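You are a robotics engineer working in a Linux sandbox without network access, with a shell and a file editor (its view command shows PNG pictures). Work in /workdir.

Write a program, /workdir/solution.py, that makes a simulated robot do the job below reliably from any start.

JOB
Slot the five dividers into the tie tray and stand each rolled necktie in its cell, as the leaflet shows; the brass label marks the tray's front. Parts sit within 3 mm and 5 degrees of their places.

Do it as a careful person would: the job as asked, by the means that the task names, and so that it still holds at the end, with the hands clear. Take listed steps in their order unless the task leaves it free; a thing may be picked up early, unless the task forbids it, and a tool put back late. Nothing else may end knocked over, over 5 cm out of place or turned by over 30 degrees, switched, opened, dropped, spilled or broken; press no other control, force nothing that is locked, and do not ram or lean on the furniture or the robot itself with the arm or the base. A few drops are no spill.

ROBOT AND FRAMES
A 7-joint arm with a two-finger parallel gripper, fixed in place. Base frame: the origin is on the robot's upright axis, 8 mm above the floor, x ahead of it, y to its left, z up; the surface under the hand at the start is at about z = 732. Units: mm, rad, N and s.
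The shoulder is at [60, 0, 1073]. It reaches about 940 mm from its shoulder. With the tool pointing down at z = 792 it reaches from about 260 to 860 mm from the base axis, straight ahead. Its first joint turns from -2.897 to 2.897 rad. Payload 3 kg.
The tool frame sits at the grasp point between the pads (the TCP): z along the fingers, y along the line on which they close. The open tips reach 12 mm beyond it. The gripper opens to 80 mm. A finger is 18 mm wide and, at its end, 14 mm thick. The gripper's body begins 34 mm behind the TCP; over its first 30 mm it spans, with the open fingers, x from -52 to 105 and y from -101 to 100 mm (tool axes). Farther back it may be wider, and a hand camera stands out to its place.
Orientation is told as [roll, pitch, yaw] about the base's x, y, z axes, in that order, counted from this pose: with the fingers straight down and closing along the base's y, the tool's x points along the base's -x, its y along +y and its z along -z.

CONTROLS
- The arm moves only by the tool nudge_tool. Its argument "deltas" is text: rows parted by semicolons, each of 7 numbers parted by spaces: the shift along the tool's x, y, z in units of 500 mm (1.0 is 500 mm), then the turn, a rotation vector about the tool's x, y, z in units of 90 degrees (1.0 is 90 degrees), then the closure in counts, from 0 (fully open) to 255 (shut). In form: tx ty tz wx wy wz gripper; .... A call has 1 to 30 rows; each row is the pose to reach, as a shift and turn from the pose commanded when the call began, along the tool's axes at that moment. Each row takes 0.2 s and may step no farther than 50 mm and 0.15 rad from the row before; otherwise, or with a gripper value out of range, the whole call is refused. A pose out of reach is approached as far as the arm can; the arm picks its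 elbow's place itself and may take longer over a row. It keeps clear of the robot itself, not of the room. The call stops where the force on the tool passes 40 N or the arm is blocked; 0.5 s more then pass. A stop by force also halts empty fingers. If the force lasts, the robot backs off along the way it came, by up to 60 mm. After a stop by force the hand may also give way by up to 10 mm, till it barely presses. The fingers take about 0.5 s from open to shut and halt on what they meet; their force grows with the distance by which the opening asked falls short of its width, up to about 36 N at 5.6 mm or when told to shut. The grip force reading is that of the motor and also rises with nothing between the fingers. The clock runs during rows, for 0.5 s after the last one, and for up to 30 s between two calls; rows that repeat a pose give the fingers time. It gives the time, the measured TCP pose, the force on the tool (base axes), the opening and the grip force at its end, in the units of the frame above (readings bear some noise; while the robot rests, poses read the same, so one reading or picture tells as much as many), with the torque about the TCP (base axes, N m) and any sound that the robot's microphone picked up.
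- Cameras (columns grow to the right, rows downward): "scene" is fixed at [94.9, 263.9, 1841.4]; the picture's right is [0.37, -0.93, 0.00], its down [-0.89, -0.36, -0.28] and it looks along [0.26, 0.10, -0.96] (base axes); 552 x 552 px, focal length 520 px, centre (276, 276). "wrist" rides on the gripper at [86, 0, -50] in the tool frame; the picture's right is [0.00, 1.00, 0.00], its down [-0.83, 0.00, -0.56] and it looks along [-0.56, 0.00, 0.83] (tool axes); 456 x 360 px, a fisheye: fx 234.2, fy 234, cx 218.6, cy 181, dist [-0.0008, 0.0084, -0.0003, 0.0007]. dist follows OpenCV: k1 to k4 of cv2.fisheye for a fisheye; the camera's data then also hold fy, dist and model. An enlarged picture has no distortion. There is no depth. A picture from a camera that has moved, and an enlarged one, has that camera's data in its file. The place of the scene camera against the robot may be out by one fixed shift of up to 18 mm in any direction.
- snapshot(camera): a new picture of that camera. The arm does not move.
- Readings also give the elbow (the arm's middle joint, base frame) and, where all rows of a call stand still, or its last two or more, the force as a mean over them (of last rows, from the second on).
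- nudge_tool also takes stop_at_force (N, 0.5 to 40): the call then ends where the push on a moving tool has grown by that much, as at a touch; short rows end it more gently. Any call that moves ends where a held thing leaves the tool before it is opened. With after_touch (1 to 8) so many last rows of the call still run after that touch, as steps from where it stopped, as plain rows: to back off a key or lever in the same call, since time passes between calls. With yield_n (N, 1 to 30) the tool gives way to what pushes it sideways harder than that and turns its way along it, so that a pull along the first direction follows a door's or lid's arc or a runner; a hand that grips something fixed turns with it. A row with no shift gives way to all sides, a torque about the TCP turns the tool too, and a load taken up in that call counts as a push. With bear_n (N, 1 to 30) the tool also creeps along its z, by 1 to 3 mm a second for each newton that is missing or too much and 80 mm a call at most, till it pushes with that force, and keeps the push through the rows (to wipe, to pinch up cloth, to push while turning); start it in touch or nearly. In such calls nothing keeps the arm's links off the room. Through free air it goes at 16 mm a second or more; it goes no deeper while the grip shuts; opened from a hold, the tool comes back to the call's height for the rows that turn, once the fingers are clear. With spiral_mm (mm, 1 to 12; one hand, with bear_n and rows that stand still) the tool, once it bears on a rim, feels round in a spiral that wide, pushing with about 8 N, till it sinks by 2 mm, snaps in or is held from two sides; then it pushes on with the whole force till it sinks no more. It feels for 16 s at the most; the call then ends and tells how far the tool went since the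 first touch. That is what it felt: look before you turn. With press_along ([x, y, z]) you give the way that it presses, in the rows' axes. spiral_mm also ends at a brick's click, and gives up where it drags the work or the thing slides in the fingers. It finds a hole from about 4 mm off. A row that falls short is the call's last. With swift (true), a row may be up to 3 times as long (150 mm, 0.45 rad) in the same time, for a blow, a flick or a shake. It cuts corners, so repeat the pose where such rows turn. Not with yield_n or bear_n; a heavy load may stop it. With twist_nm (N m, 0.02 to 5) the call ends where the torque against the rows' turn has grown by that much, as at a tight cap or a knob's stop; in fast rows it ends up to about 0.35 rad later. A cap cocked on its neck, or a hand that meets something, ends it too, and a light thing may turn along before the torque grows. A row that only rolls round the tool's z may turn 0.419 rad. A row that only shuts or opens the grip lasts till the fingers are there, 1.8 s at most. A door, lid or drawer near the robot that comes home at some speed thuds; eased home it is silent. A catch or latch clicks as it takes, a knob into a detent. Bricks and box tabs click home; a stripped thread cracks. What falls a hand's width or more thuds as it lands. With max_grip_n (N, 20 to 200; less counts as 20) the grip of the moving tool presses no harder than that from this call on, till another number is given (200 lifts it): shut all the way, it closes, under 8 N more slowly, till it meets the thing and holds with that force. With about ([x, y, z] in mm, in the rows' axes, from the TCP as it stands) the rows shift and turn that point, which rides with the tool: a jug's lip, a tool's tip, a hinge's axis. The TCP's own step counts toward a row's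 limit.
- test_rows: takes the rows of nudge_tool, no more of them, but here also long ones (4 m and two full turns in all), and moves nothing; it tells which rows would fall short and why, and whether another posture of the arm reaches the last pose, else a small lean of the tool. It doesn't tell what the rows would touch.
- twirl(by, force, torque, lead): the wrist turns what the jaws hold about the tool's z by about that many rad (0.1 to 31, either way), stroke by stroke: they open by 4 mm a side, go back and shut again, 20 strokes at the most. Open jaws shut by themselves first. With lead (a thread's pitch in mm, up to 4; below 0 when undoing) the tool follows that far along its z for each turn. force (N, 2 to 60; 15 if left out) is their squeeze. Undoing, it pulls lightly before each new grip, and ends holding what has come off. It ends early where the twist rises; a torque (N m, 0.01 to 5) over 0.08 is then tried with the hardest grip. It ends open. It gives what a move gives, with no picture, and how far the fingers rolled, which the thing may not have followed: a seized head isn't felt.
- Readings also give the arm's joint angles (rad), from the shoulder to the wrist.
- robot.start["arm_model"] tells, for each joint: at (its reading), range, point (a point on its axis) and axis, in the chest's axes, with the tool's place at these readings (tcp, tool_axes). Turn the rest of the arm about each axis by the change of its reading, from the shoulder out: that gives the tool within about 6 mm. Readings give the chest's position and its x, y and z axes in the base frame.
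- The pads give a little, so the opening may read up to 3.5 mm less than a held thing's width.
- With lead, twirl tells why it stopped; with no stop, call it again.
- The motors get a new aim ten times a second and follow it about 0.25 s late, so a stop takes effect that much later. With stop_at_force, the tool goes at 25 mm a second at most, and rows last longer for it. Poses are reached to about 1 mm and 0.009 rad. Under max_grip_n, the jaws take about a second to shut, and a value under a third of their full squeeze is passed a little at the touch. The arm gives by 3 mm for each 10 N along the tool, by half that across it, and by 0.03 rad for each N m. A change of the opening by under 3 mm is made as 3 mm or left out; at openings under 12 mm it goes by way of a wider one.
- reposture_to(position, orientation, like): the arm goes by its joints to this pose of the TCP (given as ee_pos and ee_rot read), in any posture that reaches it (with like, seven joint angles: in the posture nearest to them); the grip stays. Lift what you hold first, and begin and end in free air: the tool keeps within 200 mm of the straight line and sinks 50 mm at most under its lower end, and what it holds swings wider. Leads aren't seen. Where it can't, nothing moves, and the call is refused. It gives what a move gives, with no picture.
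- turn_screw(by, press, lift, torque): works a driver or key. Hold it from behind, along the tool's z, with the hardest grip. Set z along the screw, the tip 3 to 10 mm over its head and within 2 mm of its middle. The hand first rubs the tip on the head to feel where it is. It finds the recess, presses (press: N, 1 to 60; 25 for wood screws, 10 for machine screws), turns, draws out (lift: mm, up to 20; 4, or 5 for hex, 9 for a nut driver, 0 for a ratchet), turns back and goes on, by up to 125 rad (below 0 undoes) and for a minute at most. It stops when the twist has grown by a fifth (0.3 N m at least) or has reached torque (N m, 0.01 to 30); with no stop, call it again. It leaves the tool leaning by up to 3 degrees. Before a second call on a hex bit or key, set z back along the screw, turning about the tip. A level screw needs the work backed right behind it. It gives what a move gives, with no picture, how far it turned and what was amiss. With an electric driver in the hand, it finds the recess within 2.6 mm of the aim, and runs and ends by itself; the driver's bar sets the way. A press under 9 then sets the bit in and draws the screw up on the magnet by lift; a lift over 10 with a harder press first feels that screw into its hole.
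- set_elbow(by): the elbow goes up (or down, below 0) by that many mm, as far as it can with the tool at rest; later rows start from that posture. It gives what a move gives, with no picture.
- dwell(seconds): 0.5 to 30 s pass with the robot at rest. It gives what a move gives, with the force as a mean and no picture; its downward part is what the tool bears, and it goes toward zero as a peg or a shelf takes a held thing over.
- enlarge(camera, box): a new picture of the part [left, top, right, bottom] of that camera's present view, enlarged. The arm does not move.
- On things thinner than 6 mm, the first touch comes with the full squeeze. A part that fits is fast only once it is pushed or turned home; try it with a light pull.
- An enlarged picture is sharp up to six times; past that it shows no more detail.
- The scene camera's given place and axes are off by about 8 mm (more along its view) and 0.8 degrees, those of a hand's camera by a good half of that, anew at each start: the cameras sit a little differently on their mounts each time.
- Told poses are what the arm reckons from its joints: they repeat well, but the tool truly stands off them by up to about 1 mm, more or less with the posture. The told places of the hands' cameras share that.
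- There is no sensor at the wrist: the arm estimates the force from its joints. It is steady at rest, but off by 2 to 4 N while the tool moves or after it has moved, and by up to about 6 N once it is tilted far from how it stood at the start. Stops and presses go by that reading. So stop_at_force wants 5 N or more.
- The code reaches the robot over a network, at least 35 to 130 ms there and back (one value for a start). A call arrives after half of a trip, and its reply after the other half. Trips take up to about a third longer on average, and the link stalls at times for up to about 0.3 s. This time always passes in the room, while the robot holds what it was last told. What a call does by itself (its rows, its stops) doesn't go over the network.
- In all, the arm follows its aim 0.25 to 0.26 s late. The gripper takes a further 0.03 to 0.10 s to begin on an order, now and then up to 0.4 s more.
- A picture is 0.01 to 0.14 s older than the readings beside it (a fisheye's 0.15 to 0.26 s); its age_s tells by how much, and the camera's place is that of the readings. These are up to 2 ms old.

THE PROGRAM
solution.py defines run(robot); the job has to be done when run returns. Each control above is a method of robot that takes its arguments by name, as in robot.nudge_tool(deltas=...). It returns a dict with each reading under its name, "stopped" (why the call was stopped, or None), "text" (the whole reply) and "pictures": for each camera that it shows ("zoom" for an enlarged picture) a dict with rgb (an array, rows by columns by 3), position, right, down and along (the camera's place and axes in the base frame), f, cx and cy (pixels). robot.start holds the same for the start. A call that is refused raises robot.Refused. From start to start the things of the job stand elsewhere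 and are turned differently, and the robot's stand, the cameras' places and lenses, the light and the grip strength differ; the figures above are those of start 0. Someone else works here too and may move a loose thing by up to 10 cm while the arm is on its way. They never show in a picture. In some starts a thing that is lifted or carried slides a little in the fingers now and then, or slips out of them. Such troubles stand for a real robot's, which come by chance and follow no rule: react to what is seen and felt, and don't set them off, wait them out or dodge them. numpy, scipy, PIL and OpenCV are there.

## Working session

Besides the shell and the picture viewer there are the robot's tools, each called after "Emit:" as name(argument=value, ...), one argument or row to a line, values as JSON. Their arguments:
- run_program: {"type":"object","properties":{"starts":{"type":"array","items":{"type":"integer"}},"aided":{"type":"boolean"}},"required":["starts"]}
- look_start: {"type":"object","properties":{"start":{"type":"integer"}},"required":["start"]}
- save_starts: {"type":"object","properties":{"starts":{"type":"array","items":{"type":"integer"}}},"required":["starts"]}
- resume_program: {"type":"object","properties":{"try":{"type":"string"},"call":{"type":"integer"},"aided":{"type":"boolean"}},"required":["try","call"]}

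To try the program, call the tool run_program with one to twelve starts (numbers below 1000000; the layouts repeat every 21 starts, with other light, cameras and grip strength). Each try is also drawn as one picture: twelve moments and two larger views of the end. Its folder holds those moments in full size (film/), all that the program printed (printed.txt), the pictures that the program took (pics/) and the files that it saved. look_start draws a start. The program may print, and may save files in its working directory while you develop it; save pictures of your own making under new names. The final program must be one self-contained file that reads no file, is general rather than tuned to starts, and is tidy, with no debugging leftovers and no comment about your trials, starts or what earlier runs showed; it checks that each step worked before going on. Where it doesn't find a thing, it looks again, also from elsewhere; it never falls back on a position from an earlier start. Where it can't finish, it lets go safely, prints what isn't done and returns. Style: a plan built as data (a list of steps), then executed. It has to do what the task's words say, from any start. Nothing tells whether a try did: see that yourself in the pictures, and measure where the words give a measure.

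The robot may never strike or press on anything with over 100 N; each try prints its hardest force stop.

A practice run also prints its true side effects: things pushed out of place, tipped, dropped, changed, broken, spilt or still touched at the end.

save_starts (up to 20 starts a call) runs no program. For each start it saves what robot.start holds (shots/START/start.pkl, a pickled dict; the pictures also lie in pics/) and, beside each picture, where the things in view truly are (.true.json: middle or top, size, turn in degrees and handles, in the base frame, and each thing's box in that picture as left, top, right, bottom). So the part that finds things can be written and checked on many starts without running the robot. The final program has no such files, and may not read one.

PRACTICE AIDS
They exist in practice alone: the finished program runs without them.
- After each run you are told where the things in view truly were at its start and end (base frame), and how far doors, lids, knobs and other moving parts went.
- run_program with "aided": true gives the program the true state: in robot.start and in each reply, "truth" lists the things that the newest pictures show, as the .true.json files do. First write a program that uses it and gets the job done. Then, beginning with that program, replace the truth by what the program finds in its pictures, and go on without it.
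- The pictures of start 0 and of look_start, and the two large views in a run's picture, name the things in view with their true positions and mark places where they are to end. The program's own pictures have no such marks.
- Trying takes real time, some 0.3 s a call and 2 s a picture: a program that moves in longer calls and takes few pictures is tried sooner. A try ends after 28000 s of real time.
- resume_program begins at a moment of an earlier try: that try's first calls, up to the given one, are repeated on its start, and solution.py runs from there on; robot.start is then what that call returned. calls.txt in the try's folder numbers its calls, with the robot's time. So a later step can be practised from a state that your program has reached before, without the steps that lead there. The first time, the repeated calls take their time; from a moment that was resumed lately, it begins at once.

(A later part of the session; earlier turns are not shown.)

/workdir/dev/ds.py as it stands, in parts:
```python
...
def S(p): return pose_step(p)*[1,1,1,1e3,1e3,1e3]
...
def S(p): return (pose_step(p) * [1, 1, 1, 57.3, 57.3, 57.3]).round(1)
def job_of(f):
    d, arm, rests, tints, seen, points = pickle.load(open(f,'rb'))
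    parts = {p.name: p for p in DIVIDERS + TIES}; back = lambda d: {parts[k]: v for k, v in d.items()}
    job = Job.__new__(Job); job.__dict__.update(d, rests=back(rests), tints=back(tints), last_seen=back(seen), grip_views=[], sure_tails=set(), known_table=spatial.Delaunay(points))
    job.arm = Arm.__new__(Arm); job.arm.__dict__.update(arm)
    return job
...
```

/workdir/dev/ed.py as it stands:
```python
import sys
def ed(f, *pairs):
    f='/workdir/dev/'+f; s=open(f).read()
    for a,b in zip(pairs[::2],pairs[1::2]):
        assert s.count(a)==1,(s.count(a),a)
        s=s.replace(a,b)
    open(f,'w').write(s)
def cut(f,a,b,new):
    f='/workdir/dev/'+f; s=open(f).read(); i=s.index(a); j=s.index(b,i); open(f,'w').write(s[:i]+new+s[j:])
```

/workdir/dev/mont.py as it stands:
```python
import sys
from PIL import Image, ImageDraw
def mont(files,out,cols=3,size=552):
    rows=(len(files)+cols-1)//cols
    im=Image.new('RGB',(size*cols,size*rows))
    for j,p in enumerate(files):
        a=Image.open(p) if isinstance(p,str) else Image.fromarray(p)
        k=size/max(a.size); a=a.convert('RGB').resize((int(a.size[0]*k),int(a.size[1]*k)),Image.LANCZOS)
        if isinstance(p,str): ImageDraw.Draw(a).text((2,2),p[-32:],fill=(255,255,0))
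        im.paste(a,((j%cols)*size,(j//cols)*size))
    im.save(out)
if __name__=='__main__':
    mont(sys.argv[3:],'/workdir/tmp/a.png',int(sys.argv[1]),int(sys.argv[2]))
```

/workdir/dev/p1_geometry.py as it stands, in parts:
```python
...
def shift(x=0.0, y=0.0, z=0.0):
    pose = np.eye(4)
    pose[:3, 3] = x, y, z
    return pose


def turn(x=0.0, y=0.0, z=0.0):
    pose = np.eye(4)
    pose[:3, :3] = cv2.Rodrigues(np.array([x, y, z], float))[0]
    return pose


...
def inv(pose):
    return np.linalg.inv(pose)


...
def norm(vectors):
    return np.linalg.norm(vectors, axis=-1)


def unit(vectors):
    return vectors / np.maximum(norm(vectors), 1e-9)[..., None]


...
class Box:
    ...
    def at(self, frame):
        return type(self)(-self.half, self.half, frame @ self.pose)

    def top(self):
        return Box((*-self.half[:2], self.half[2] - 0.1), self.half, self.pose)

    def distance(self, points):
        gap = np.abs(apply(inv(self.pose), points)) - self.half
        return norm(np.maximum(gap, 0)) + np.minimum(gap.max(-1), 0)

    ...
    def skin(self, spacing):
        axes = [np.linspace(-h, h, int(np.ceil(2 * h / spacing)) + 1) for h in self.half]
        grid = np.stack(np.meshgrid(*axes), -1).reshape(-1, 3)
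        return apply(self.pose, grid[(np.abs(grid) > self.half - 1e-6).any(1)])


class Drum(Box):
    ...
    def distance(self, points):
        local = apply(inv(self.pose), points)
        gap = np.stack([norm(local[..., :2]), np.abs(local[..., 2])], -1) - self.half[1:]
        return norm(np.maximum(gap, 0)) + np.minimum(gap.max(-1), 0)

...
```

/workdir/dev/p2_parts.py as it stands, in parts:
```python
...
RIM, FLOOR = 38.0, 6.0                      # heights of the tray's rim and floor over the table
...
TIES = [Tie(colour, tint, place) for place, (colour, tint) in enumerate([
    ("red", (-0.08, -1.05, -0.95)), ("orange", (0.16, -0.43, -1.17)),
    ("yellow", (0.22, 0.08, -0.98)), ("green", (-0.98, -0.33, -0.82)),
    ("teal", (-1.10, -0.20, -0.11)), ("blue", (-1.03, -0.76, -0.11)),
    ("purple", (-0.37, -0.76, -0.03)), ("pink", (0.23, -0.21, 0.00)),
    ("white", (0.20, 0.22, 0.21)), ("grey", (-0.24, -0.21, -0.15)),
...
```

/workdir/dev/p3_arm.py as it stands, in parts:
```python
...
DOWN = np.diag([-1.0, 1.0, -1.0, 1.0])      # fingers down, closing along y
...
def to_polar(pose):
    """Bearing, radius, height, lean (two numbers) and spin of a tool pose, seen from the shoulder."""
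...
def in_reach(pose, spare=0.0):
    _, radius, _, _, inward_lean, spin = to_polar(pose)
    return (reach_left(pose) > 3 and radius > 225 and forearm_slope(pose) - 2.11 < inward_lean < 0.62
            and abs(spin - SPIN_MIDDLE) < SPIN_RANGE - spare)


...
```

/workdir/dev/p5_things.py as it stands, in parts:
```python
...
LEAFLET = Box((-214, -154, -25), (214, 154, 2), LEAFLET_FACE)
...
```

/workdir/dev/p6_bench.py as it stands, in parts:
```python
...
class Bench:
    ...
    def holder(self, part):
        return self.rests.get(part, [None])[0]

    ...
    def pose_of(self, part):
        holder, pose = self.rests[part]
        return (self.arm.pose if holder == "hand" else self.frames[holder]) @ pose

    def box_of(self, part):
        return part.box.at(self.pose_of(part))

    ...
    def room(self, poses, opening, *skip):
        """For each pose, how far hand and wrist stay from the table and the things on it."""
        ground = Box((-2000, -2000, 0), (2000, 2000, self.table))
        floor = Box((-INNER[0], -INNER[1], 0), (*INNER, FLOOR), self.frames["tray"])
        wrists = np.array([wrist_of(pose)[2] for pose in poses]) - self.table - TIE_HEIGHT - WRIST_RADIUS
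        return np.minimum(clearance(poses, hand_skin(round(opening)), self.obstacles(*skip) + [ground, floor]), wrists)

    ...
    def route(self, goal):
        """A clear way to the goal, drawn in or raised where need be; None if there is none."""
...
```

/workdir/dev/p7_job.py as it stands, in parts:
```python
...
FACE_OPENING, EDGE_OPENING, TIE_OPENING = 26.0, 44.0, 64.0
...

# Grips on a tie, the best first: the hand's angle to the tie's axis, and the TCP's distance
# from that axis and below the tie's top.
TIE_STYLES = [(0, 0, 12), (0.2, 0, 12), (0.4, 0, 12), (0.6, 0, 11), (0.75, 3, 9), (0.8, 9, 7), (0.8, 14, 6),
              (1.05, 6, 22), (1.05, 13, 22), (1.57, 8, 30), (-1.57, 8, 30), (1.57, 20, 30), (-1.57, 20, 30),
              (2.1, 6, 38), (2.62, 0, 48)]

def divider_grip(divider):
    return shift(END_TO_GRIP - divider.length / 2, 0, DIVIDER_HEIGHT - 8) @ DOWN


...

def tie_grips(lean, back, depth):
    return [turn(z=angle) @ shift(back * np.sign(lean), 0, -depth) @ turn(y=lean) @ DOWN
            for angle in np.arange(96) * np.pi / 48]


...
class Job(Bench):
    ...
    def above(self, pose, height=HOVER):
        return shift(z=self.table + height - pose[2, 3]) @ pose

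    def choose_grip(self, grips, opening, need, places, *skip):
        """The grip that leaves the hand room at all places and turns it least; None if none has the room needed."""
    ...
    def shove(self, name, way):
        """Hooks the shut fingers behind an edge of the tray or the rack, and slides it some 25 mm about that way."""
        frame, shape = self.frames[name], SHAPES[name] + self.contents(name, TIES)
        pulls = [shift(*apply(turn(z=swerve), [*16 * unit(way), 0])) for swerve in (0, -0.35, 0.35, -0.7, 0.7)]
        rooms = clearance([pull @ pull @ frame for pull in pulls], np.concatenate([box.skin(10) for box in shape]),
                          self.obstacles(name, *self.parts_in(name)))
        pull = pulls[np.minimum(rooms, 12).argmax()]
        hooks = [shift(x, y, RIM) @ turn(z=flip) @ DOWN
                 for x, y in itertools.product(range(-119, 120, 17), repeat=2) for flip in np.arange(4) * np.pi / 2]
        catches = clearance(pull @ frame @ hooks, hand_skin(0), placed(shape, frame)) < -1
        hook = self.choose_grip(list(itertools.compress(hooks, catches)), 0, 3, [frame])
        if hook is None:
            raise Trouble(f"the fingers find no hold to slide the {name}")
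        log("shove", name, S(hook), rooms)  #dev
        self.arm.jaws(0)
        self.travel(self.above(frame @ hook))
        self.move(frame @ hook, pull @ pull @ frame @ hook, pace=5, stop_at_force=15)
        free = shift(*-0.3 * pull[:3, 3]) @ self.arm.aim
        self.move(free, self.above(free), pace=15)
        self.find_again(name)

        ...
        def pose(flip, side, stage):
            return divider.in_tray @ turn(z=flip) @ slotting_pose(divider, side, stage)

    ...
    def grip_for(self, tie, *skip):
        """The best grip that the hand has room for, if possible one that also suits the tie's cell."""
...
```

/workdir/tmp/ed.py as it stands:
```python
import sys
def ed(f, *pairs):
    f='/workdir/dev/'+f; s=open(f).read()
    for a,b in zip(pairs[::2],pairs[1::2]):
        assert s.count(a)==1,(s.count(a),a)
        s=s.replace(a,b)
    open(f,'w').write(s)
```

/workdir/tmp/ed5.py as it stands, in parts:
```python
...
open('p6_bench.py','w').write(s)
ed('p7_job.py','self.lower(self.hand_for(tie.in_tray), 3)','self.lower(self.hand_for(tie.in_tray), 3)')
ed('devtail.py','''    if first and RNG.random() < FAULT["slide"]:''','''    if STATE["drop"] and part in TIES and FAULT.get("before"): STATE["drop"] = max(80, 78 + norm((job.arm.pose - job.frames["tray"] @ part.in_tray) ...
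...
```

Emit:
run_program(
  starts=[230,241,220,228,11,239,244,247],
  aided=true,
)

```text
start 230: the program ran to its end; ended at 218 s after 228 calls; force stops 0; side effects: none; picture: runs/031_start230/film.png
truly, at the start (base frame, mm): tie tray middle [429.0, 459.0, 762.0], turned -148.0 degrees; long divider middle [302.0, 788.0, 765.0], turned -29.0 degrees; long divider middle [326.0, 830.0, 765.0], turned -29.0 degrees; short divider middle [233.0, 662.0, 765.0], turned -29.0 degrees; short divider middle [256.0, 704.0, 765.0], turned -29.0 degrees; short divider middle [279.0, 746.0, 765.0], turned -29.0 degrees; rolled necktie middle [657.0, 262.0, 773.0], turned 39.0 degrees; rolled necktie middle [646.0, -11.0, 773.0], turned 175.0 degrees; rolled necktie middle [832.0, 438.0, 773.0], turned -7.0 degrees; rolled necktie middle [469.0, 214.0, 773.0], turned 153.0 degrees; rolled necktie middle [594.0, 193.0, 773.0], turned -19.0 degrees; rolled necktie middle [609.0, 94.0, 773.0], turned 98.0 degrees; rolled necktie middle [543.0, 284.0, 773.0], turned -20.0 degrees; rolled necktie middle [712.0, 52.0, 773.0], turned 69.0 degrees; rolled necktie middle [517.0, 136.0, 773.0], turned -27.0 degrees; rolled necktie middle [802.0, 117.0, 773.0], turned -38.0 degrees
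truly, at the end (base frame, mm): tie tray middle [429.0, 459.0, 762.0], turned -148.0 degrees; long divider middle [302.0, 788.0, 765.0], turned -29.0 degrees; long divider middle [326.0, 830.0, 765.0], turned -29.0 degrees; short divider middle [233.0, 662.0, 765.0], turned -29.0 degrees; short divider middle [256.0, 704.0, 765.0], turned -29.0 degrees; short divider middle [279.0, 746.0, 765.0], turned -29.0 degrees; rolled necktie middle [657.0, 262.0, 773.0], turned 39.0 degrees; rolled necktie middle [646.0, -11.0, 773.0], turned 175.0 degrees; rolled necktie middle [832.0, 438.0, 773.0], turned -7.0 degrees; rolled necktie middle [469.0, 214.0, 773.0], turned 153.0 degrees; rolled necktie middle [594.0, 193.0, 773.0], turned -19.0 degrees; rolled necktie middle [609.0, 94.0, 773.0], turned 98.0 degrees; rolled necktie middle [543.0, 284.0, 773.0], turned -20.0 degrees; rolled necktie middle [712.0, 52.0, 773.0], turned 69.0 degrees; rolled necktie middle [517.0, 136.0, 773.0], turned -27.0 degrees; rolled necktie middle [802.0, 117.0, 773.0], turned -38.0 degrees
slot in the back long divider: the fingers find no hold to slide the rack
slot in the back long divider: the fingers find no hold to slide the rack
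slot in the back long divider: the fingers find no hold to slide the rack
slot in the back long divider: the fingers find no hold to slide the rack
slot in the back long divider: the fingers find no hold to slide the rack
slot in the back long divider: the fingers find no hold to slide the rack
Not done: slot in the back long divider; slot in the front long divider; slot in the left short divider; slot in the middle short divider; put the rack back if it was drawn near; slot in the right short divider; stand the red tie in its cell; stand the orange tie in its cell; stand the yellow tie in its cell; stand the green tie in its cell; stand the teal tie in its cell; stand the blue tie in its cell; stand the purple tie in its cell; stand the pink tie in its cell; stand the white tie in its cell; stand the grey tie in its cell; stand the brown tie in its cell; check the filled tray; take the hand away
worst dividers [316.5  61.    0. ] ties [292.8 128.    0. ]

start 241: the program ran to its end; ended at 867 s after 626 calls; force stops 0; side effects: none; picture: runs/031_start241/film.png
truly, at the start (base frame, mm): tie tray middle [559.0, 344.0, 754.0], turned -95.0 degrees; long divider middle [663.0, 650.0, 757.0], turned -105.0 degrees; long divider middle [710.0, 638.0, 757.0], turned -105.0 degrees; short divider middle [524.0, 688.0, 757.0], turned -105.0 degrees; short divider middle [570.0, 675.0, 757.0], turned -105.0 degrees; short divider middle [617.0, 663.0, 757.0], turned -105.0 degrees; rolled necktie middle [698.0, -164.0, 765.0], turned 131.0 degrees; rolled necktie middle [421.0, -4.0, 765.0], turned -56.0 degrees; rolled necktie middle [724.0, -56.0, 765.0], turned -109.0 degrees; rolled necktie middle [358.0, 184.0, 765.0], turned -73.0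 degrees; rolled necktie middle [606.0, 143.0, 765.0], turned -34.0 degrees; rolled necktie middle [560.0, -42.0, 765.0], turned -159.0 degrees; rolled necktie middle [741.0, 72.0, 765.0], turned -179.0 degrees; rolled necktie middle [490.0, 109.0, 765.0], turned -60.0 degrees; rolled necktie middle [477.0, -167.0, 765.0], turned -169.0 degrees; rolled necktie middle [721.0, 245.0, 765.0], turned 147.0 degrees
truly, at the end (base frame, mm): tie tray middle [551.0, 337.0, 754.0], turned -95.0 degrees; long divider middle [586.0, 334.0, 757.0], turned -95.0 degrees; long divider middle [518.0, 339.0, 757.0], turned -95.0 degrees; short divider middle [546.0, 269.0, 757.0], turned 175.0 degrees; short divider middle [552.0, 337.0, 757.0], turned 175.0 degrees; short divider middle [557.0, 405.0, 757.0], turned 175.0 degrees; rolled necktie middle [627.0, 434.0, 771.0], turned -93.0 degrees; rolled necktie middle [622.0, 365.0, 771.0], turned -93.0 degrees; rolled necktie middle [618.0, 298.0, 771.0], turned -96.0 degrees; rolled necktie middle [612.0, 230.0, 771.0], turned -93.0 degrees; rolled necktie middle [560.0, 439.0, 771.0], turned -95.0 degrees; rolled necktie middle [556.0, 372.0, 771.0], turned -94.0 degrees; rolled necktie middle [549.0, 304.0, 771.0], turned -94.0 degrees; rolled necktie middle [544.0, 235.0, 771.0], turned -94.0 degrees; rolled necktie middle [493.0, 444.0, 771.0], turned -94.0 degrees; rolled necktie middle [486.0, 377.0, 771.0], turned -94.0 degrees
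Done.
worst dividers [1. 0. 0.] ties [2.1 2.  0. ]

start 220: the program ran to its end; ended at 843 s after 589 calls; force stops 0; side effects: none; picture: runs/031_start220/film.png
truly, at the start (base frame, mm): tie tray middle [429.0, 548.0, 768.0], turned -50.0 degrees; long divider middle [286.0, 839.0, 771.0], turned -60.0 degrees; long divider middle [328.0, 863.0, 771.0], turned -60.0 degrees; short divider middle [162.0, 767.0, 771.0], turned -60.0 degrees; short divider middle [203.0, 791.0, 771.0], turned -60.0 degrees; short divider middle [245.0, 815.0, 771.0], turned -60.0 degrees; rolled necktie middle [887.0, 287.0, 779.0], turned 176.0 degrees; rolled necktie middle [578.0, 205.0, 779.0], turned -11.0 degrees; rolled necktie middle [829.0, 382.0, 779.0], turned -64.0 degrees; rolled necktie middle [400.0, 293.0, 779.0], turned -28.0 degrees; rolled necktie middle [604.0, 439.0, 779.0], turned 11.0 degrees; rolled necktie middle [703.0, 276.0, 779.0], turned -114.0 degrees; rolled necktie middle [750.0, 485.0, 779.0], turned -134.0 degrees; rolled necktie middle [547.0, 333.0, 779.0], turned -15.0 degrees; rolled necktie middle [733.0, 129.0, 779.0], turned -124.0 degrees; rolled necktie middle [614.0, 593.0, 779.0], turned -168.0 degrees
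truly, at the end (base frame, mm): tie tray middle [429.0, 539.0, 768.0], turned -50.0 degrees; long divider middle [456.0, 562.0, 771.0], turned -50.0 degrees; long divider middle [403.0, 518.0, 771.0], turned -50.0 degrees; short divider middle [473.0, 488.0, 771.0], turned -140.0 degrees; short divider middle [430.0, 540.0, 771.0], turned -140.0 degrees; short divider middle [386.0, 592.0, 771.0], turned -140.0 degrees; rolled necktie middle [417.0, 661.0, 785.0], turned -51.0 degrees; rolled necktie middle [462.0, 609.0, 785.0], turned -51.0 degrees; rolled necktie middle [504.0, 558.0, 785.0], turned -49.0 degrees; rolled necktie middle [548.0, 505.0, 785.0], turned -51.0 degrees; rolled necktie middle [366.0, 619.0, 785.0], turned -50.0 degrees; rolled necktie middle [408.0, 566.0, 785.0], turned -49.0 degrees; rolled necktie middle [451.0, 514.0, 785.0], turned -49.0 degrees; rolled necktie middle [496.0, 462.0, 785.0], turned -50.0 degrees; rolled necktie middle [313.0, 576.0, 785.0], turned -49.0 degrees; rolled necktie middle [356.0, 523.0, 785.0], turned -49.0 degrees
Done.
worst dividers [0.8 0.  0. ] ties [2.2 1.  0. ]

start 228: the program ran to its end; ended at 297 s after 278 calls; force stops 0; side effects: none; picture: runs/031_start228/film.png
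truly, at the start (base frame, mm): tie tray middle [468.0, 470.0, 759.0], turned -52.0 degrees; long divider middle [313.0, 768.0, 762.0], turned -32.0 degrees; long divider middle [339.0, 808.0, 762.0], turned -32.0 degrees; short divider middle [236.0, 646.0, 762.0], turned -32.0 degrees; short divider middle [262.0, 687.0, 762.0], turned -32.0 degrees; short divider middle [287.0, 727.0, 762.0], turned -32.0 degrees; rolled necktie middle [690.0, 238.0, 770.0], turned -49.0 degrees; rolled necktie middle [696.0, 8.0, 770.0], turned 61.0 degrees; rolled necktie middle [853.0, 336.0, 770.0], turned -17.0 degrees; rolled necktie middle [521.0, 149.0, 770.0], turned -118.0 degrees; rolled necktie middle [631.0, 160.0, 770.0], turned -29.0 degrees; rolled necktie middle [894.0, 241.0, 770.0], turned 138.0 degrees; rolled necktie middle [593.0, 78.0, 770.0], turned 99.0 degrees; rolled necktie middle [640.0, 522.0, 770.0], turned -74.0 degrees; rolled necktie middle [362.0, 278.0, 770.0], turned -86.0 degrees; rolled necktie middle [620.0, 313.0, 770.0], turned -143.0 degrees
truly, at the end (base frame, mm): tie tray middle [468.0, 468.0, 759.0], turned -52.0 degrees; long divider middle [495.0, 490.0, 762.0], turned -51.0 degrees; long divider middle [339.0, 808.0, 762.0], turned -32.0 degrees; short divider middle [236.0, 646.0, 762.0], turned -32.0 degrees; short divider middle [262.0, 687.0, 762.0], turned -32.0 degrees; short divider middle [288.0, 727.0, 762.0], turned -32.0 degrees; rolled necktie middle [690.0, 238.0, 770.0], turned -49.0 degrees; rolled necktie middle [696.0, 8.0, 770.0], turned 61.0 degrees; rolled necktie middle [853.0, 336.0, 770.0], turned -17.0 degrees; rolled necktie middle [521.0, 149.0, 770.0], turned -118.0 degrees; rolled necktie middle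 [631.0, 160.0, 770.0], turned -29.0 degrees; rolled necktie middle [894.0, 241.0, 770.0], turned 138.0 degrees; rolled necktie middle [593.0, 78.0, 770.0], turned 99.0 degrees; rolled necktie middle [640.0, 522.0, 770.0], turned -74.0 degrees; rolled necktie middle [362.0, 278.0, 770.0], turned -86.0 degrees; rolled necktie middle [620.0, 313.0, 770.0], turned -143.0 degrees
slot in the front long divider: the fingers find no hold to slide the rack
slot in the front long divider: the fingers find no hold to slide the rack
slot in the front long divider: the fingers find no hold to slide the rack
slot in the front long divider: the fingers find no hold to slide the rack
slot in the front long divider: the fingers find no hold to slide the rack
slot in the front long divider: the fingers find no hold to slide the rack
Not done: slot in the front long divider; slot in the left short divider; slot in the middle short divider; put the rack back if it was drawn near; slot in the right short divider; stand the red tie in its cell; stand the orange tie in its cell; stand the yellow tie in its cell; stand the green tie in its cell; stand the teal tie in its cell; stand the blue tie in its cell; stand the purple tie in its cell; stand the pink tie in its cell; stand the white tie in its cell; stand the grey tie in its cell; stand the brown tie in its cell; check the filled tray; take the hand away
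worst dividers [76.6 89.   0. ] ties [235.6  91.    0. ]

start 11: the program ran to its end; ended at 726 s after 566 calls; force stops 0; side effects: none; picture: runs/031_start11/film.png
truly, at the start (base frame, mm): tie tray middle [359.0, 604.0, 753.0], turned 53.0 degrees; long divider middle [144.0, 770.0, 756.0], turned -28.0 degrees; long divider middle [167.0, 812.0, 756.0], turned -28.0 degrees; short divider middle [76.0, 643.0, 756.0], turned -28.0 degrees; short divider middle [98.0, 685.0, 756.0], turned -28.0 degrees; short divider middle [121.0, 728.0, 756.0], turned -28.0 degrees; rolled necktie middle [579.0, 205.0, 764.0], turned -135.0 degrees; rolled necktie middle [370.0, 355.0, 764.0], turned -61.0 degrees; rolled necktie middle [687.0, 502.0, 764.0], turned 10.0 degrees; rolled necktie middle [702.0, 134.0, 764.0], turned 133.0 degrees; rolled necktie middle [622.0, 381.0, 764.0], turned 138.0 degrees; rolled necktie middle [758.0, 415.0, 764.0], turned 80.0 degrees; rolled necktie middle [513.0, 315.0, 764.0], turned 48.0 degrees; rolled necktie middle [501.0, 428.0, 764.0], turned -173.0 degrees; rolled necktie middle [282.0, 390.0, 764.0], turned -26.0 degrees; rolled necktie middle [207.0, 481.0, 764.0], turned 138.0 degrees
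truly, at the end (base frame, mm): tie tray middle [359.0, 594.0, 753.0], turned 53.0 degrees; long divider middle [331.0, 615.0, 756.0], turned -127.0 degrees; long divider middle [386.0, 574.0, 756.0], turned -127.0 degrees; short divider middle [399.0, 649.0, 756.0], turned -37.0 degrees; short divider middle [359.0, 595.0, 756.0], turned -37.0 degrees; short divider middle [317.0, 540.0, 756.0], turned -37.0 degrees; rolled necktie middle [242.0, 553.0, 770.0], turned 54.0 degrees; rolled necktie middle [284.0, 609.0, 770.0], turned 53.0 degrees; rolled necktie middle [325.0, 663.0, 770.0], turned 51.0 degrees; rolled necktie middle [366.0, 717.0, 770.0], turned 54.0 degrees; rolled necktie middle [299.0, 511.0, 770.0], turned 53.0 degrees; rolled necktie middle [339.0, 567.0, 770.0], turned 52.0 degrees; rolled necktie middle [380.0, 621.0, 770.0], turned 52.0 degrees; rolled necktie middle [420.0, 676.0, 770.0], turned 53.0 degrees; rolled necktie middle [352.0, 473.0, 770.0], turned 53.0 degrees; rolled necktie middle [393.0, 527.0, 770.0], turned 53.0 degrees
Done.
worst dividers [0.9 0.  0. ] ties [3.1 2.  0. ]

start 239: the program ran to its end; ended at 785 s after 612 calls; force stops 0; side effects: none; picture: runs/031_start239/film.png
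truly, at the start (base frame, mm): tie tray middle [602.0, 299.0, 761.0], turned -90.0 degrees; long divider middle [598.0, 642.0, 764.0], turned -82.0 degrees; long divider middle [646.0, 648.0, 764.0], turned -82.0 degrees; short divider middle [455.0, 623.0, 764.0], turned -82.0 degrees; short divider middle [503.0, 629.0, 764.0], turned -82.0 degrees; short divider middle [551.0, 636.0, 764.0], turned -82.0 degrees; rolled necktie middle [783.0, -135.0, 772.0], turned 87.0 degrees; rolled necktie middle [514.0, -39.0, 772.0], turned 131.0 degrees; rolled necktie middle [422.0, -71.0, 772.0], turned -132.0 degrees; rolled necktie middle [471.0, 112.0, 772.0], turned -172.0 degrees; rolled necktie middle [705.0, 0.0, 772.0], turned 169.0 degrees; rolled necktie middle [572.0, -191.0, 772.0], turned 111.0 degrees; rolled necktie middle [813.0, -20.0, 772.0], turned 51.0 degrees; rolled necktie middle [719.0, 84.0, 772.0], turned -56.0 degrees; rolled necktie middle [428.0, 194.0, 772.0], turned 59.0 degrees; rolled necktie middle [605.0, 81.0, 772.0], turned -106.0 degrees
truly, at the end (base frame, mm): tie tray middle [599.0, 293.0, 761.0], turned -91.0 degrees; long divider middle [634.0, 293.0, 764.0], turned -91.0 degrees; long divider middle [566.0, 293.0, 764.0], turned -91.0 degrees; short divider middle [599.0, 225.0, 764.0], turned 179.0 degrees; short divider middle [600.0, 293.0, 764.0], turned 179.0 degrees; short divider middle [601.0, 361.0, 764.0], turned 179.0 degrees; rolled necktie middle [669.0, 395.0, 778.0], turned -92.0 degrees; rolled necktie middle [669.0, 327.0, 778.0], turned -89.0 degrees; rolled necktie middle [668.0, 258.0, 778.0], turned -89.0 degrees; rolled necktie middle [667.0, 190.0, 778.0], turned -90.0 degrees; rolled necktie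 middle [601.0, 395.0, 778.0], turned -89.0 degrees; rolled necktie middle [601.0, 327.0, 778.0], turned -89.0 degrees; rolled necktie middle [600.0, 258.0, 778.0], turned -90.0 degrees; rolled necktie middle [599.0, 190.0, 778.0], turned -90.0 degrees; rolled necktie middle [534.0, 396.0, 778.0], turned -91.0 degrees; rolled necktie middle [533.0, 328.0, 778.0], turned -95.0 degrees
stand the purple tie in its cell: the purple tie has slipped out of the fingers
Done.
worst dividers [0.6 0.  0. ] ties [1.4 4.  0. ]

start 244: the program ran to its end; ended at 712 s after 520 calls; force stops 0; side effects: none; picture: runs/031_start244/film.png
truly, at the start (base frame, mm): tie tray middle [487.0, 437.0, 754.0], turned -50.0 degrees; long divider middle [383.0, 750.0, 757.0], turned -62.0 degrees; long divider middle [426.0, 772.0, 757.0], turned -62.0 degrees; short divider middle [255.0, 683.0, 757.0], turned -62.0 degrees; short divider middle [298.0, 706.0, 757.0], turned -62.0 degrees; short divider middle [340.0, 728.0, 757.0], turned -62.0 degrees; rolled necktie middle [786.0, 123.0, 765.0], turned 64.0 degrees; rolled necktie middle [541.0, 235.0, 765.0], turned 22.0 degrees; rolled necktie middle [671.0, 266.0, 765.0], turned -157.0 degrees; rolled necktie middle [379.0, 301.0, 765.0], turned -49.0 degrees; rolled necktie middle [801.0, 1.0, 765.0], turned -87.0 degrees; rolled necktie middle [782.0, 353.0, 765.0], turned 124.0 degrees; rolled necktie middle [642.0, 173.0, 765.0], turned 129.0 degrees; rolled necktie middle [657.0, 502.0, 765.0], turned 115.0 degrees; rolled necktie middle [734.0, 189.0, 765.0], turned 96.0 degrees; rolled necktie middle [668.0, 80.0, 765.0], turned 92.0 degrees
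truly, at the end (base frame, mm): tie tray middle [486.0, 433.0, 754.0], turned -50.0 degrees; long divider middle [513.0, 456.0, 757.0], turned -50.0 degrees; long divider middle [461.0, 412.0, 757.0], turned -50.0 degrees; short divider middle [531.0, 381.0, 757.0], turned -140.0 degrees; short divider middle [487.0, 434.0, 757.0], turned -140.0 degrees; short divider middle [443.0, 486.0, 757.0], turned -140.0 degrees; rolled necktie middle [474.0, 556.0, 771.0], turned -51.0 degrees; rolled necktie middle [519.0, 503.0, 771.0], turned -50.0 degrees; rolled necktie middle [561.0, 452.0, 771.0], turned -48.0 degrees; rolled necktie middle [606.0, 399.0, 771.0], turned -51.0 degrees; rolled necktie middle [423.0, 513.0, 771.0], turned -49.0 degrees; rolled necktie middle [465.0, 460.0, 771.0], turned -50.0 degrees; rolled necktie middle [509.0, 408.0, 771.0], turned -49.0 degrees; rolled necktie middle [553.0, 355.0, 771.0], turned -50.0 degrees; rolled necktie middle [368.0, 468.0, 771.0], turned -50.0 degrees; rolled necktie middle [412.0, 417.0, 771.0], turned -50.0 degrees
Done.
worst dividers [0.8 0.  0. ] ties [2.2 2.  0. ]

start 247: the program ran to its end; ended at 700 s after 513 calls; force stops 0; side effects: none; picture: runs/031_start247/film.png
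truly, at the start (base frame, mm): tie tray middle [605.0, -108.0, 767.0], turned -130.0 degrees; long divider middle [895.0, 57.0, 770.0], turned -148.0 degrees; long divider middle [920.0, 16.0, 770.0], turned -148.0 degrees; short divider middle [819.0, 179.0, 770.0], turned -148.0 degrees; short divider middle [844.0, 138.0, 770.0], turned -148.0 degrees; short divider middle [869.0, 98.0, 770.0], turned -148.0 degrees; rolled necktie middle [493.0, -399.0, 778.0], turned 10.0 degrees; rolled necktie middle [229.0, -400.0, 778.0], turned 38.0 degrees; rolled necktie middle [718.0, -216.0, 778.0], turned -52.0 degrees; rolled necktie middle [533.0, -307.0, 778.0], turned 20.0 degrees; rolled necktie middle [367.0, -178.0, 778.0], turned -147.0 degrees; rolled necktie middle [380.0, -517.0, 778.0], turned -128.0 degrees; rolled necktie middle [429.0, -227.0, 778.0], turned -125.0 degrees; rolled necktie middle [653.0, -307.0, 778.0], turned -157.0 degrees; rolled necktie middle [365.0, -377.0, 778.0], turned 109.0 degrees; rolled necktie middle [655.0, -546.0, 778.0], turned 159.0 degrees
truly, at the end (base frame, mm): tie tray middle [597.0, -107.0, 767.0], turned -131.0 degrees; long divider middle [623.0, -129.0, 770.0], turned -131.0 degrees; long divider middle [572.0, -85.0, 770.0], turned -131.0 degrees; short divider middle [553.0, -159.0, 770.0], turned 140.0 degrees; short divider middle [597.0, -107.0, 770.0], turned 139.0 degrees; short divider middle [642.0, -55.0, 770.0], turned 139.0 degrees; rolled necktie middle [716.0, -74.0, 784.0], turned -132.0 degrees; rolled necktie middle [672.0, -125.0, 784.0], turned -130.0 degrees; rolled necktie middle [627.0, -178.0, 784.0], turned -131.0 degrees; rolled necktie middle [583.0, -230.0, 784.0], turned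 -131.0 degrees; rolled necktie middle [664.0, -30.0, 784.0], turned -128.0 degrees; rolled necktie middle [621.0, -82.0, 784.0], turned -136.0 degrees; rolled necktie middle [576.0, -133.0, 784.0], turned -130.0 degrees; rolled necktie middle [532.0, -185.0, 784.0], turned -129.0 degrees; rolled necktie middle [613.0, 14.0, 784.0], turned -130.0 degrees; rolled necktie middle [655.0, -546.0, 778.0], turned 159.0 degrees
stand the grey tie in its cell: the hand cannot get at the grey tie
stand the grey tie in its cell: the hand cannot get at the grey tie
stand the grey tie in its cell: the hand cannot get at the grey tie
stand the grey tie in its cell: the hand cannot get at the grey tie
stand the grey tie in its cell: the hand cannot get at the grey tie
stand the grey tie in its cell: the hand cannot get at the grey tie
Not done: stand the grey tie in its cell; stand the brown tie in its cell; check the filled tray; take the hand away
worst dividers [1.4 1.  0. ] ties [67.8  5.   0. ]
```

```bash
cd /workdir && python3 - <<'E'
import sys; sys.path.insert(0,'dev')
from ed import *
cut('p7_job.py','        hooks = [shift(x, y, RIM)','        if hook is None:','''        edges = [point for box in shape for point in box.top().skin(25)
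                 if point[2] > 15 and norm(point - box.pose[:3, 3]) < 0.7 * box.half.max()]
        hooks = [inv(frame) @ inv(pull) @ frame @ shift(*point) @ turn(z=flip) @ DOWN
                 for point in edges for flip in np.arange(4) * np.pi / 2]
        hook = self.choose_grip(hooks, 0, 3, [frame])
''')
ed('p7_job.py','[*16 * unit(way), 0]','[*19 * unit(way), 0]','slides it some 25 mm','slides it some 30 mm')
E
ls runs/031_start247/*.pkl; cat > tmp/t41.py <<'E'
exec(open('/workdir/dev/ds.py').read())
job=job_of(sorted(glob.glob('runs/031_start247/state*.pkl'))[0])
for t in TIES[8:]: print(t.name,job.holder(t),S(job.pose_of(t)))
print({k:S(v) for k,v in job.frames.items()})
tie=TIES[9]; here=job.pose_of(tie)
for st in TIE_STYLES[:8]:
    G=[here@g for g in tie_grips(*st)]; ok=[g for g in G if in_reach(g,.03)]
    print(st,len(ok),job.room(ok,TIE_OPENING,tie).max() if ok else None)
E
python3 tmp/t41.py; grep -E "leaflet" runs/031_start247/log.txt
```

```text
runs/031_start247/data.pkl
runs/031_start247/state432.pkl
runs/031_start247/state448.pkl
runs/031_start247/state463.pkl
runs/031_start247/state479.pkl
runs/031_start247/state494.pkl
white tie tray [ 611.9   14.2  813.6   -0.    -0.  -130.6]
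grey tie table [ 655.3 -546.   807.6   -0.     0.   158.8]
brown tie table [ 329.2 -244.   807.6   -0.     0.    45.8]
{'table': array([0., 0., 0., 0., 0., 0.]), 'loose': array([0., 0., 0., 0., 0., 0.]), 'tray': array([ 597.2, -107.5,  747.6,   -0. ,   -0. , -130.6]), 'leaflet': array([ 848.8, -347.2,  747.6,   -0. ,   -0. , -140. ]), 'rack': array([ 869.8,   97.9,  747.6,   -0. ,   -0. , -148.4])}
(0, 0, 12) 0 None
(0.2, 0, 12) 24 -9.52338171141713
(0.4, 0, 12) 25 -11.120693237428043
(0.6, 0, 11) 25 -12.368363085371584
(0.75, 3, 9) 24 -11.662164070850878
(0.8, 9, 7) 24 -10.956027159726887
(0.8, 14, 6) 24 -6.923380585650591
(1.05, 6, 22) 20 -12.462212636012396
[7] find leaflet 0.71 [183.2 -32.3   0.    0.    0.  -39.5]
[28] find leaflet 0.74 [186.3 -34.7   0.    0.    0.  -38.7]
```

View /workdir/runs/031_start247/film.png

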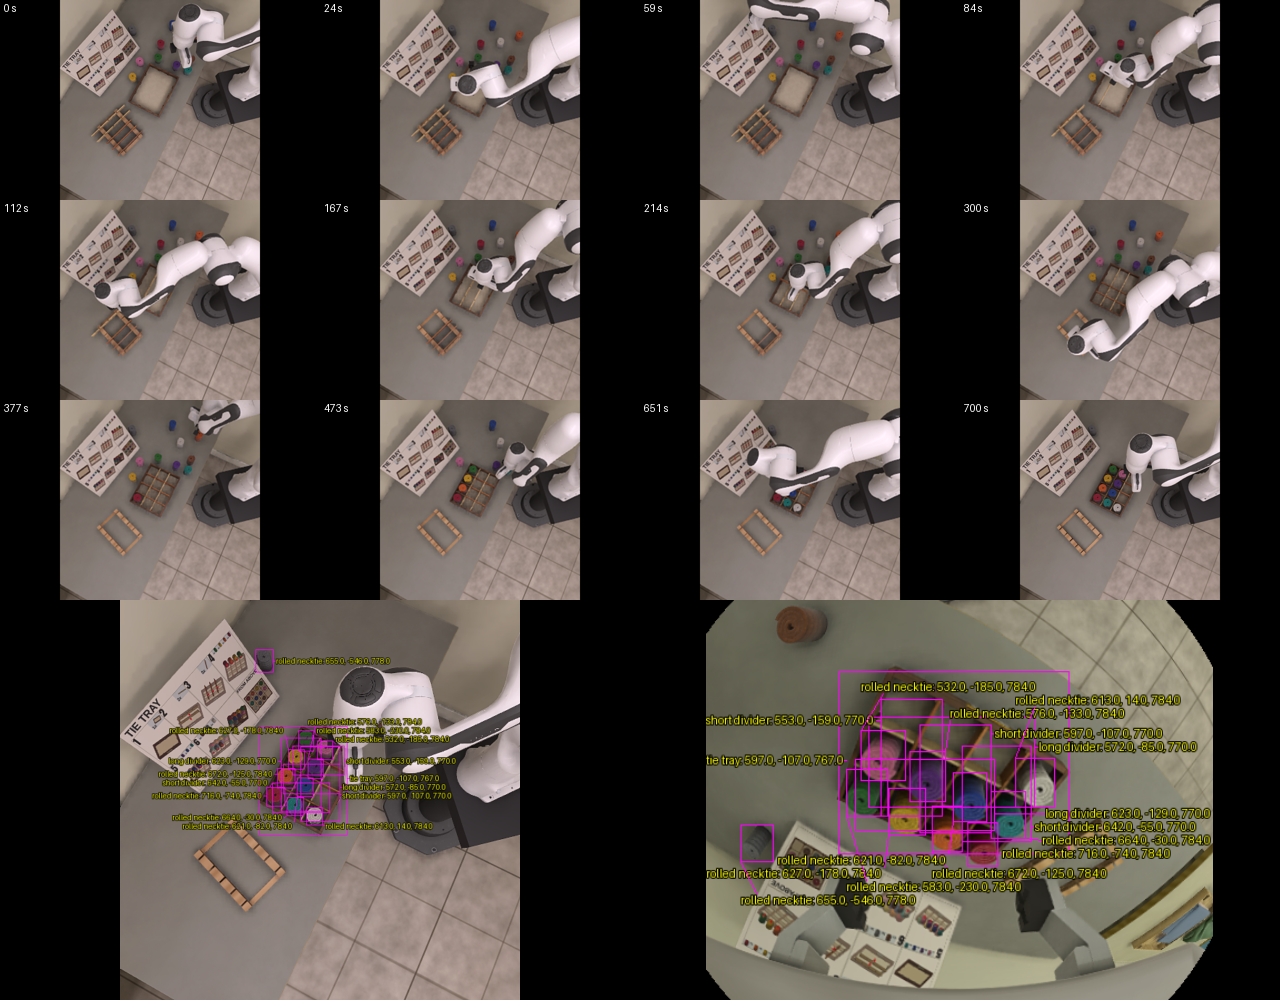

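```bash
cd /workdir && python3 - <<'E'
import sys; sys.path.insert(0,'dev')
from ed import *
cut('p7_job.py','# Grips on a tie, the best first','\n\ndef divider_grip(','''# Grips on a tie, the best first: the hand's angle to the tie's axis, the TCP's distance from that axis
# and below the tie's top, and for some a roll across the pads, which tips the tie a little.
TIE_STYLES = [(0, 0, 12), (0.2, 0, 12), (0.4, 0, 12), (0.6, 0, 11), (-0.2, 0, 12), (-0.4, 0, 12),
              (0.75, 3, 9), (0.8, 9, 7), (0.8, 14, 6), (1.05, 6, 22), (1.05, 13, 22),
              (1.57, 8, 30), (-1.57, 8, 30), (1.57, 20, 30), (-1.57, 20, 30), (2.1, 6, 38), (2.62, 0, 48),
              *[(lean, 0, 10, roll) for roll in (0.15, -0.15, 0.3, -0.3) for lean in (0, 0.2, -0.2, 0.4, -0.4)]]
''')
ed('p7_job.py','def tie_grips(lean, back, depth):','def tie_grips(lean, back, depth, roll=0.0):','0, -depth) @ turn(y=lean) @ DOWN','0, -depth) @ turn(x=roll) @ turn(y=lean) @ DOWN')
E
cat > tmp/t41.py <<'E'
exec(open('/workdir/dev/ds.py').read())
job=job_of(sorted(glob.glob('runs/031_start247/state*.pkl'))[0])
tie=TIES[9]; here=job.pose_of(tie)
for st in TIE_STYLES:
    G=[here@g for g in tie_grips(*st)]; ok=[g for g in G if in_reach(g,.03) and g[2,2]<-.3]
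    r=job.room(ok,TIE_OPENING,tie).max() if ok else -99
    if r>0: print(st,len(ok),round(r,1),end='; ')
g=here@job.grip_for(tie); print(to_polar(g), job.room([g,job.above(g,120),job.above(g,135)],64,tie))
job.arm.can_follow=lambda p:True
print(len(job.route(job.above(g,120)) or []))
# map of graspability round the leaflet
L=job.frames['leaflet']; log=lambda *a:None
for y in range(100,-200,-25):
    s=''
    for x in range(100,400,20):
        job.rests[tie]=('table',L@shift(x,y,60))
        if LEAFLET.at(L).distance(job.box_of(tie).skin(10)).min()<5: s+='#'; continue
        s+='.' if job.grip_for(tie) is not None else 'X'
    print(y,s)
E
time python3 tmp/t41.py
```

```text
(-0.2, 0, 12) 41 19.4; (-0.4, 0, 12) 43 30.0; (-0.4, 0, 10, 0.15) 40 26.3; (0, 0, 10, -0.15) 40 2.3; (-0.2, 0, 10, -0.15) 43 22.4; (-0.4, 0, 10, -0.15) 44 28.4; (0.2, 0, 10, 0.3) 22 10.1; (0.4, 0, 10, 0.3) 23 2.8; (-0.4, 0, 10, 0.3) 36 11.9; (0, 0, 10, -0.3) 43 4.8; (-0.2, 0, 10, -0.3) 43 22.4; (-0.4, 0, 10, -0.3) 43 22.0; style (-0.2, 0, 12) 1
[ -0.74 807.79 795.63   0.16  -0.11   0.96] [ 9.79 17.3  18.49]
28
100 XXXXXXXXXX.....
75 XXXXXXXX.......
50 XXXXXXX........
25 XXXXXXX........
0 ########.......
-25 ########.......
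-50 ########.......
-75 ########.......
-100 ########.......
-125 ...............
-150 ...............
-175 ...............
real	0m19.123s
user	0m19.851s
sys	0m0.623s
```

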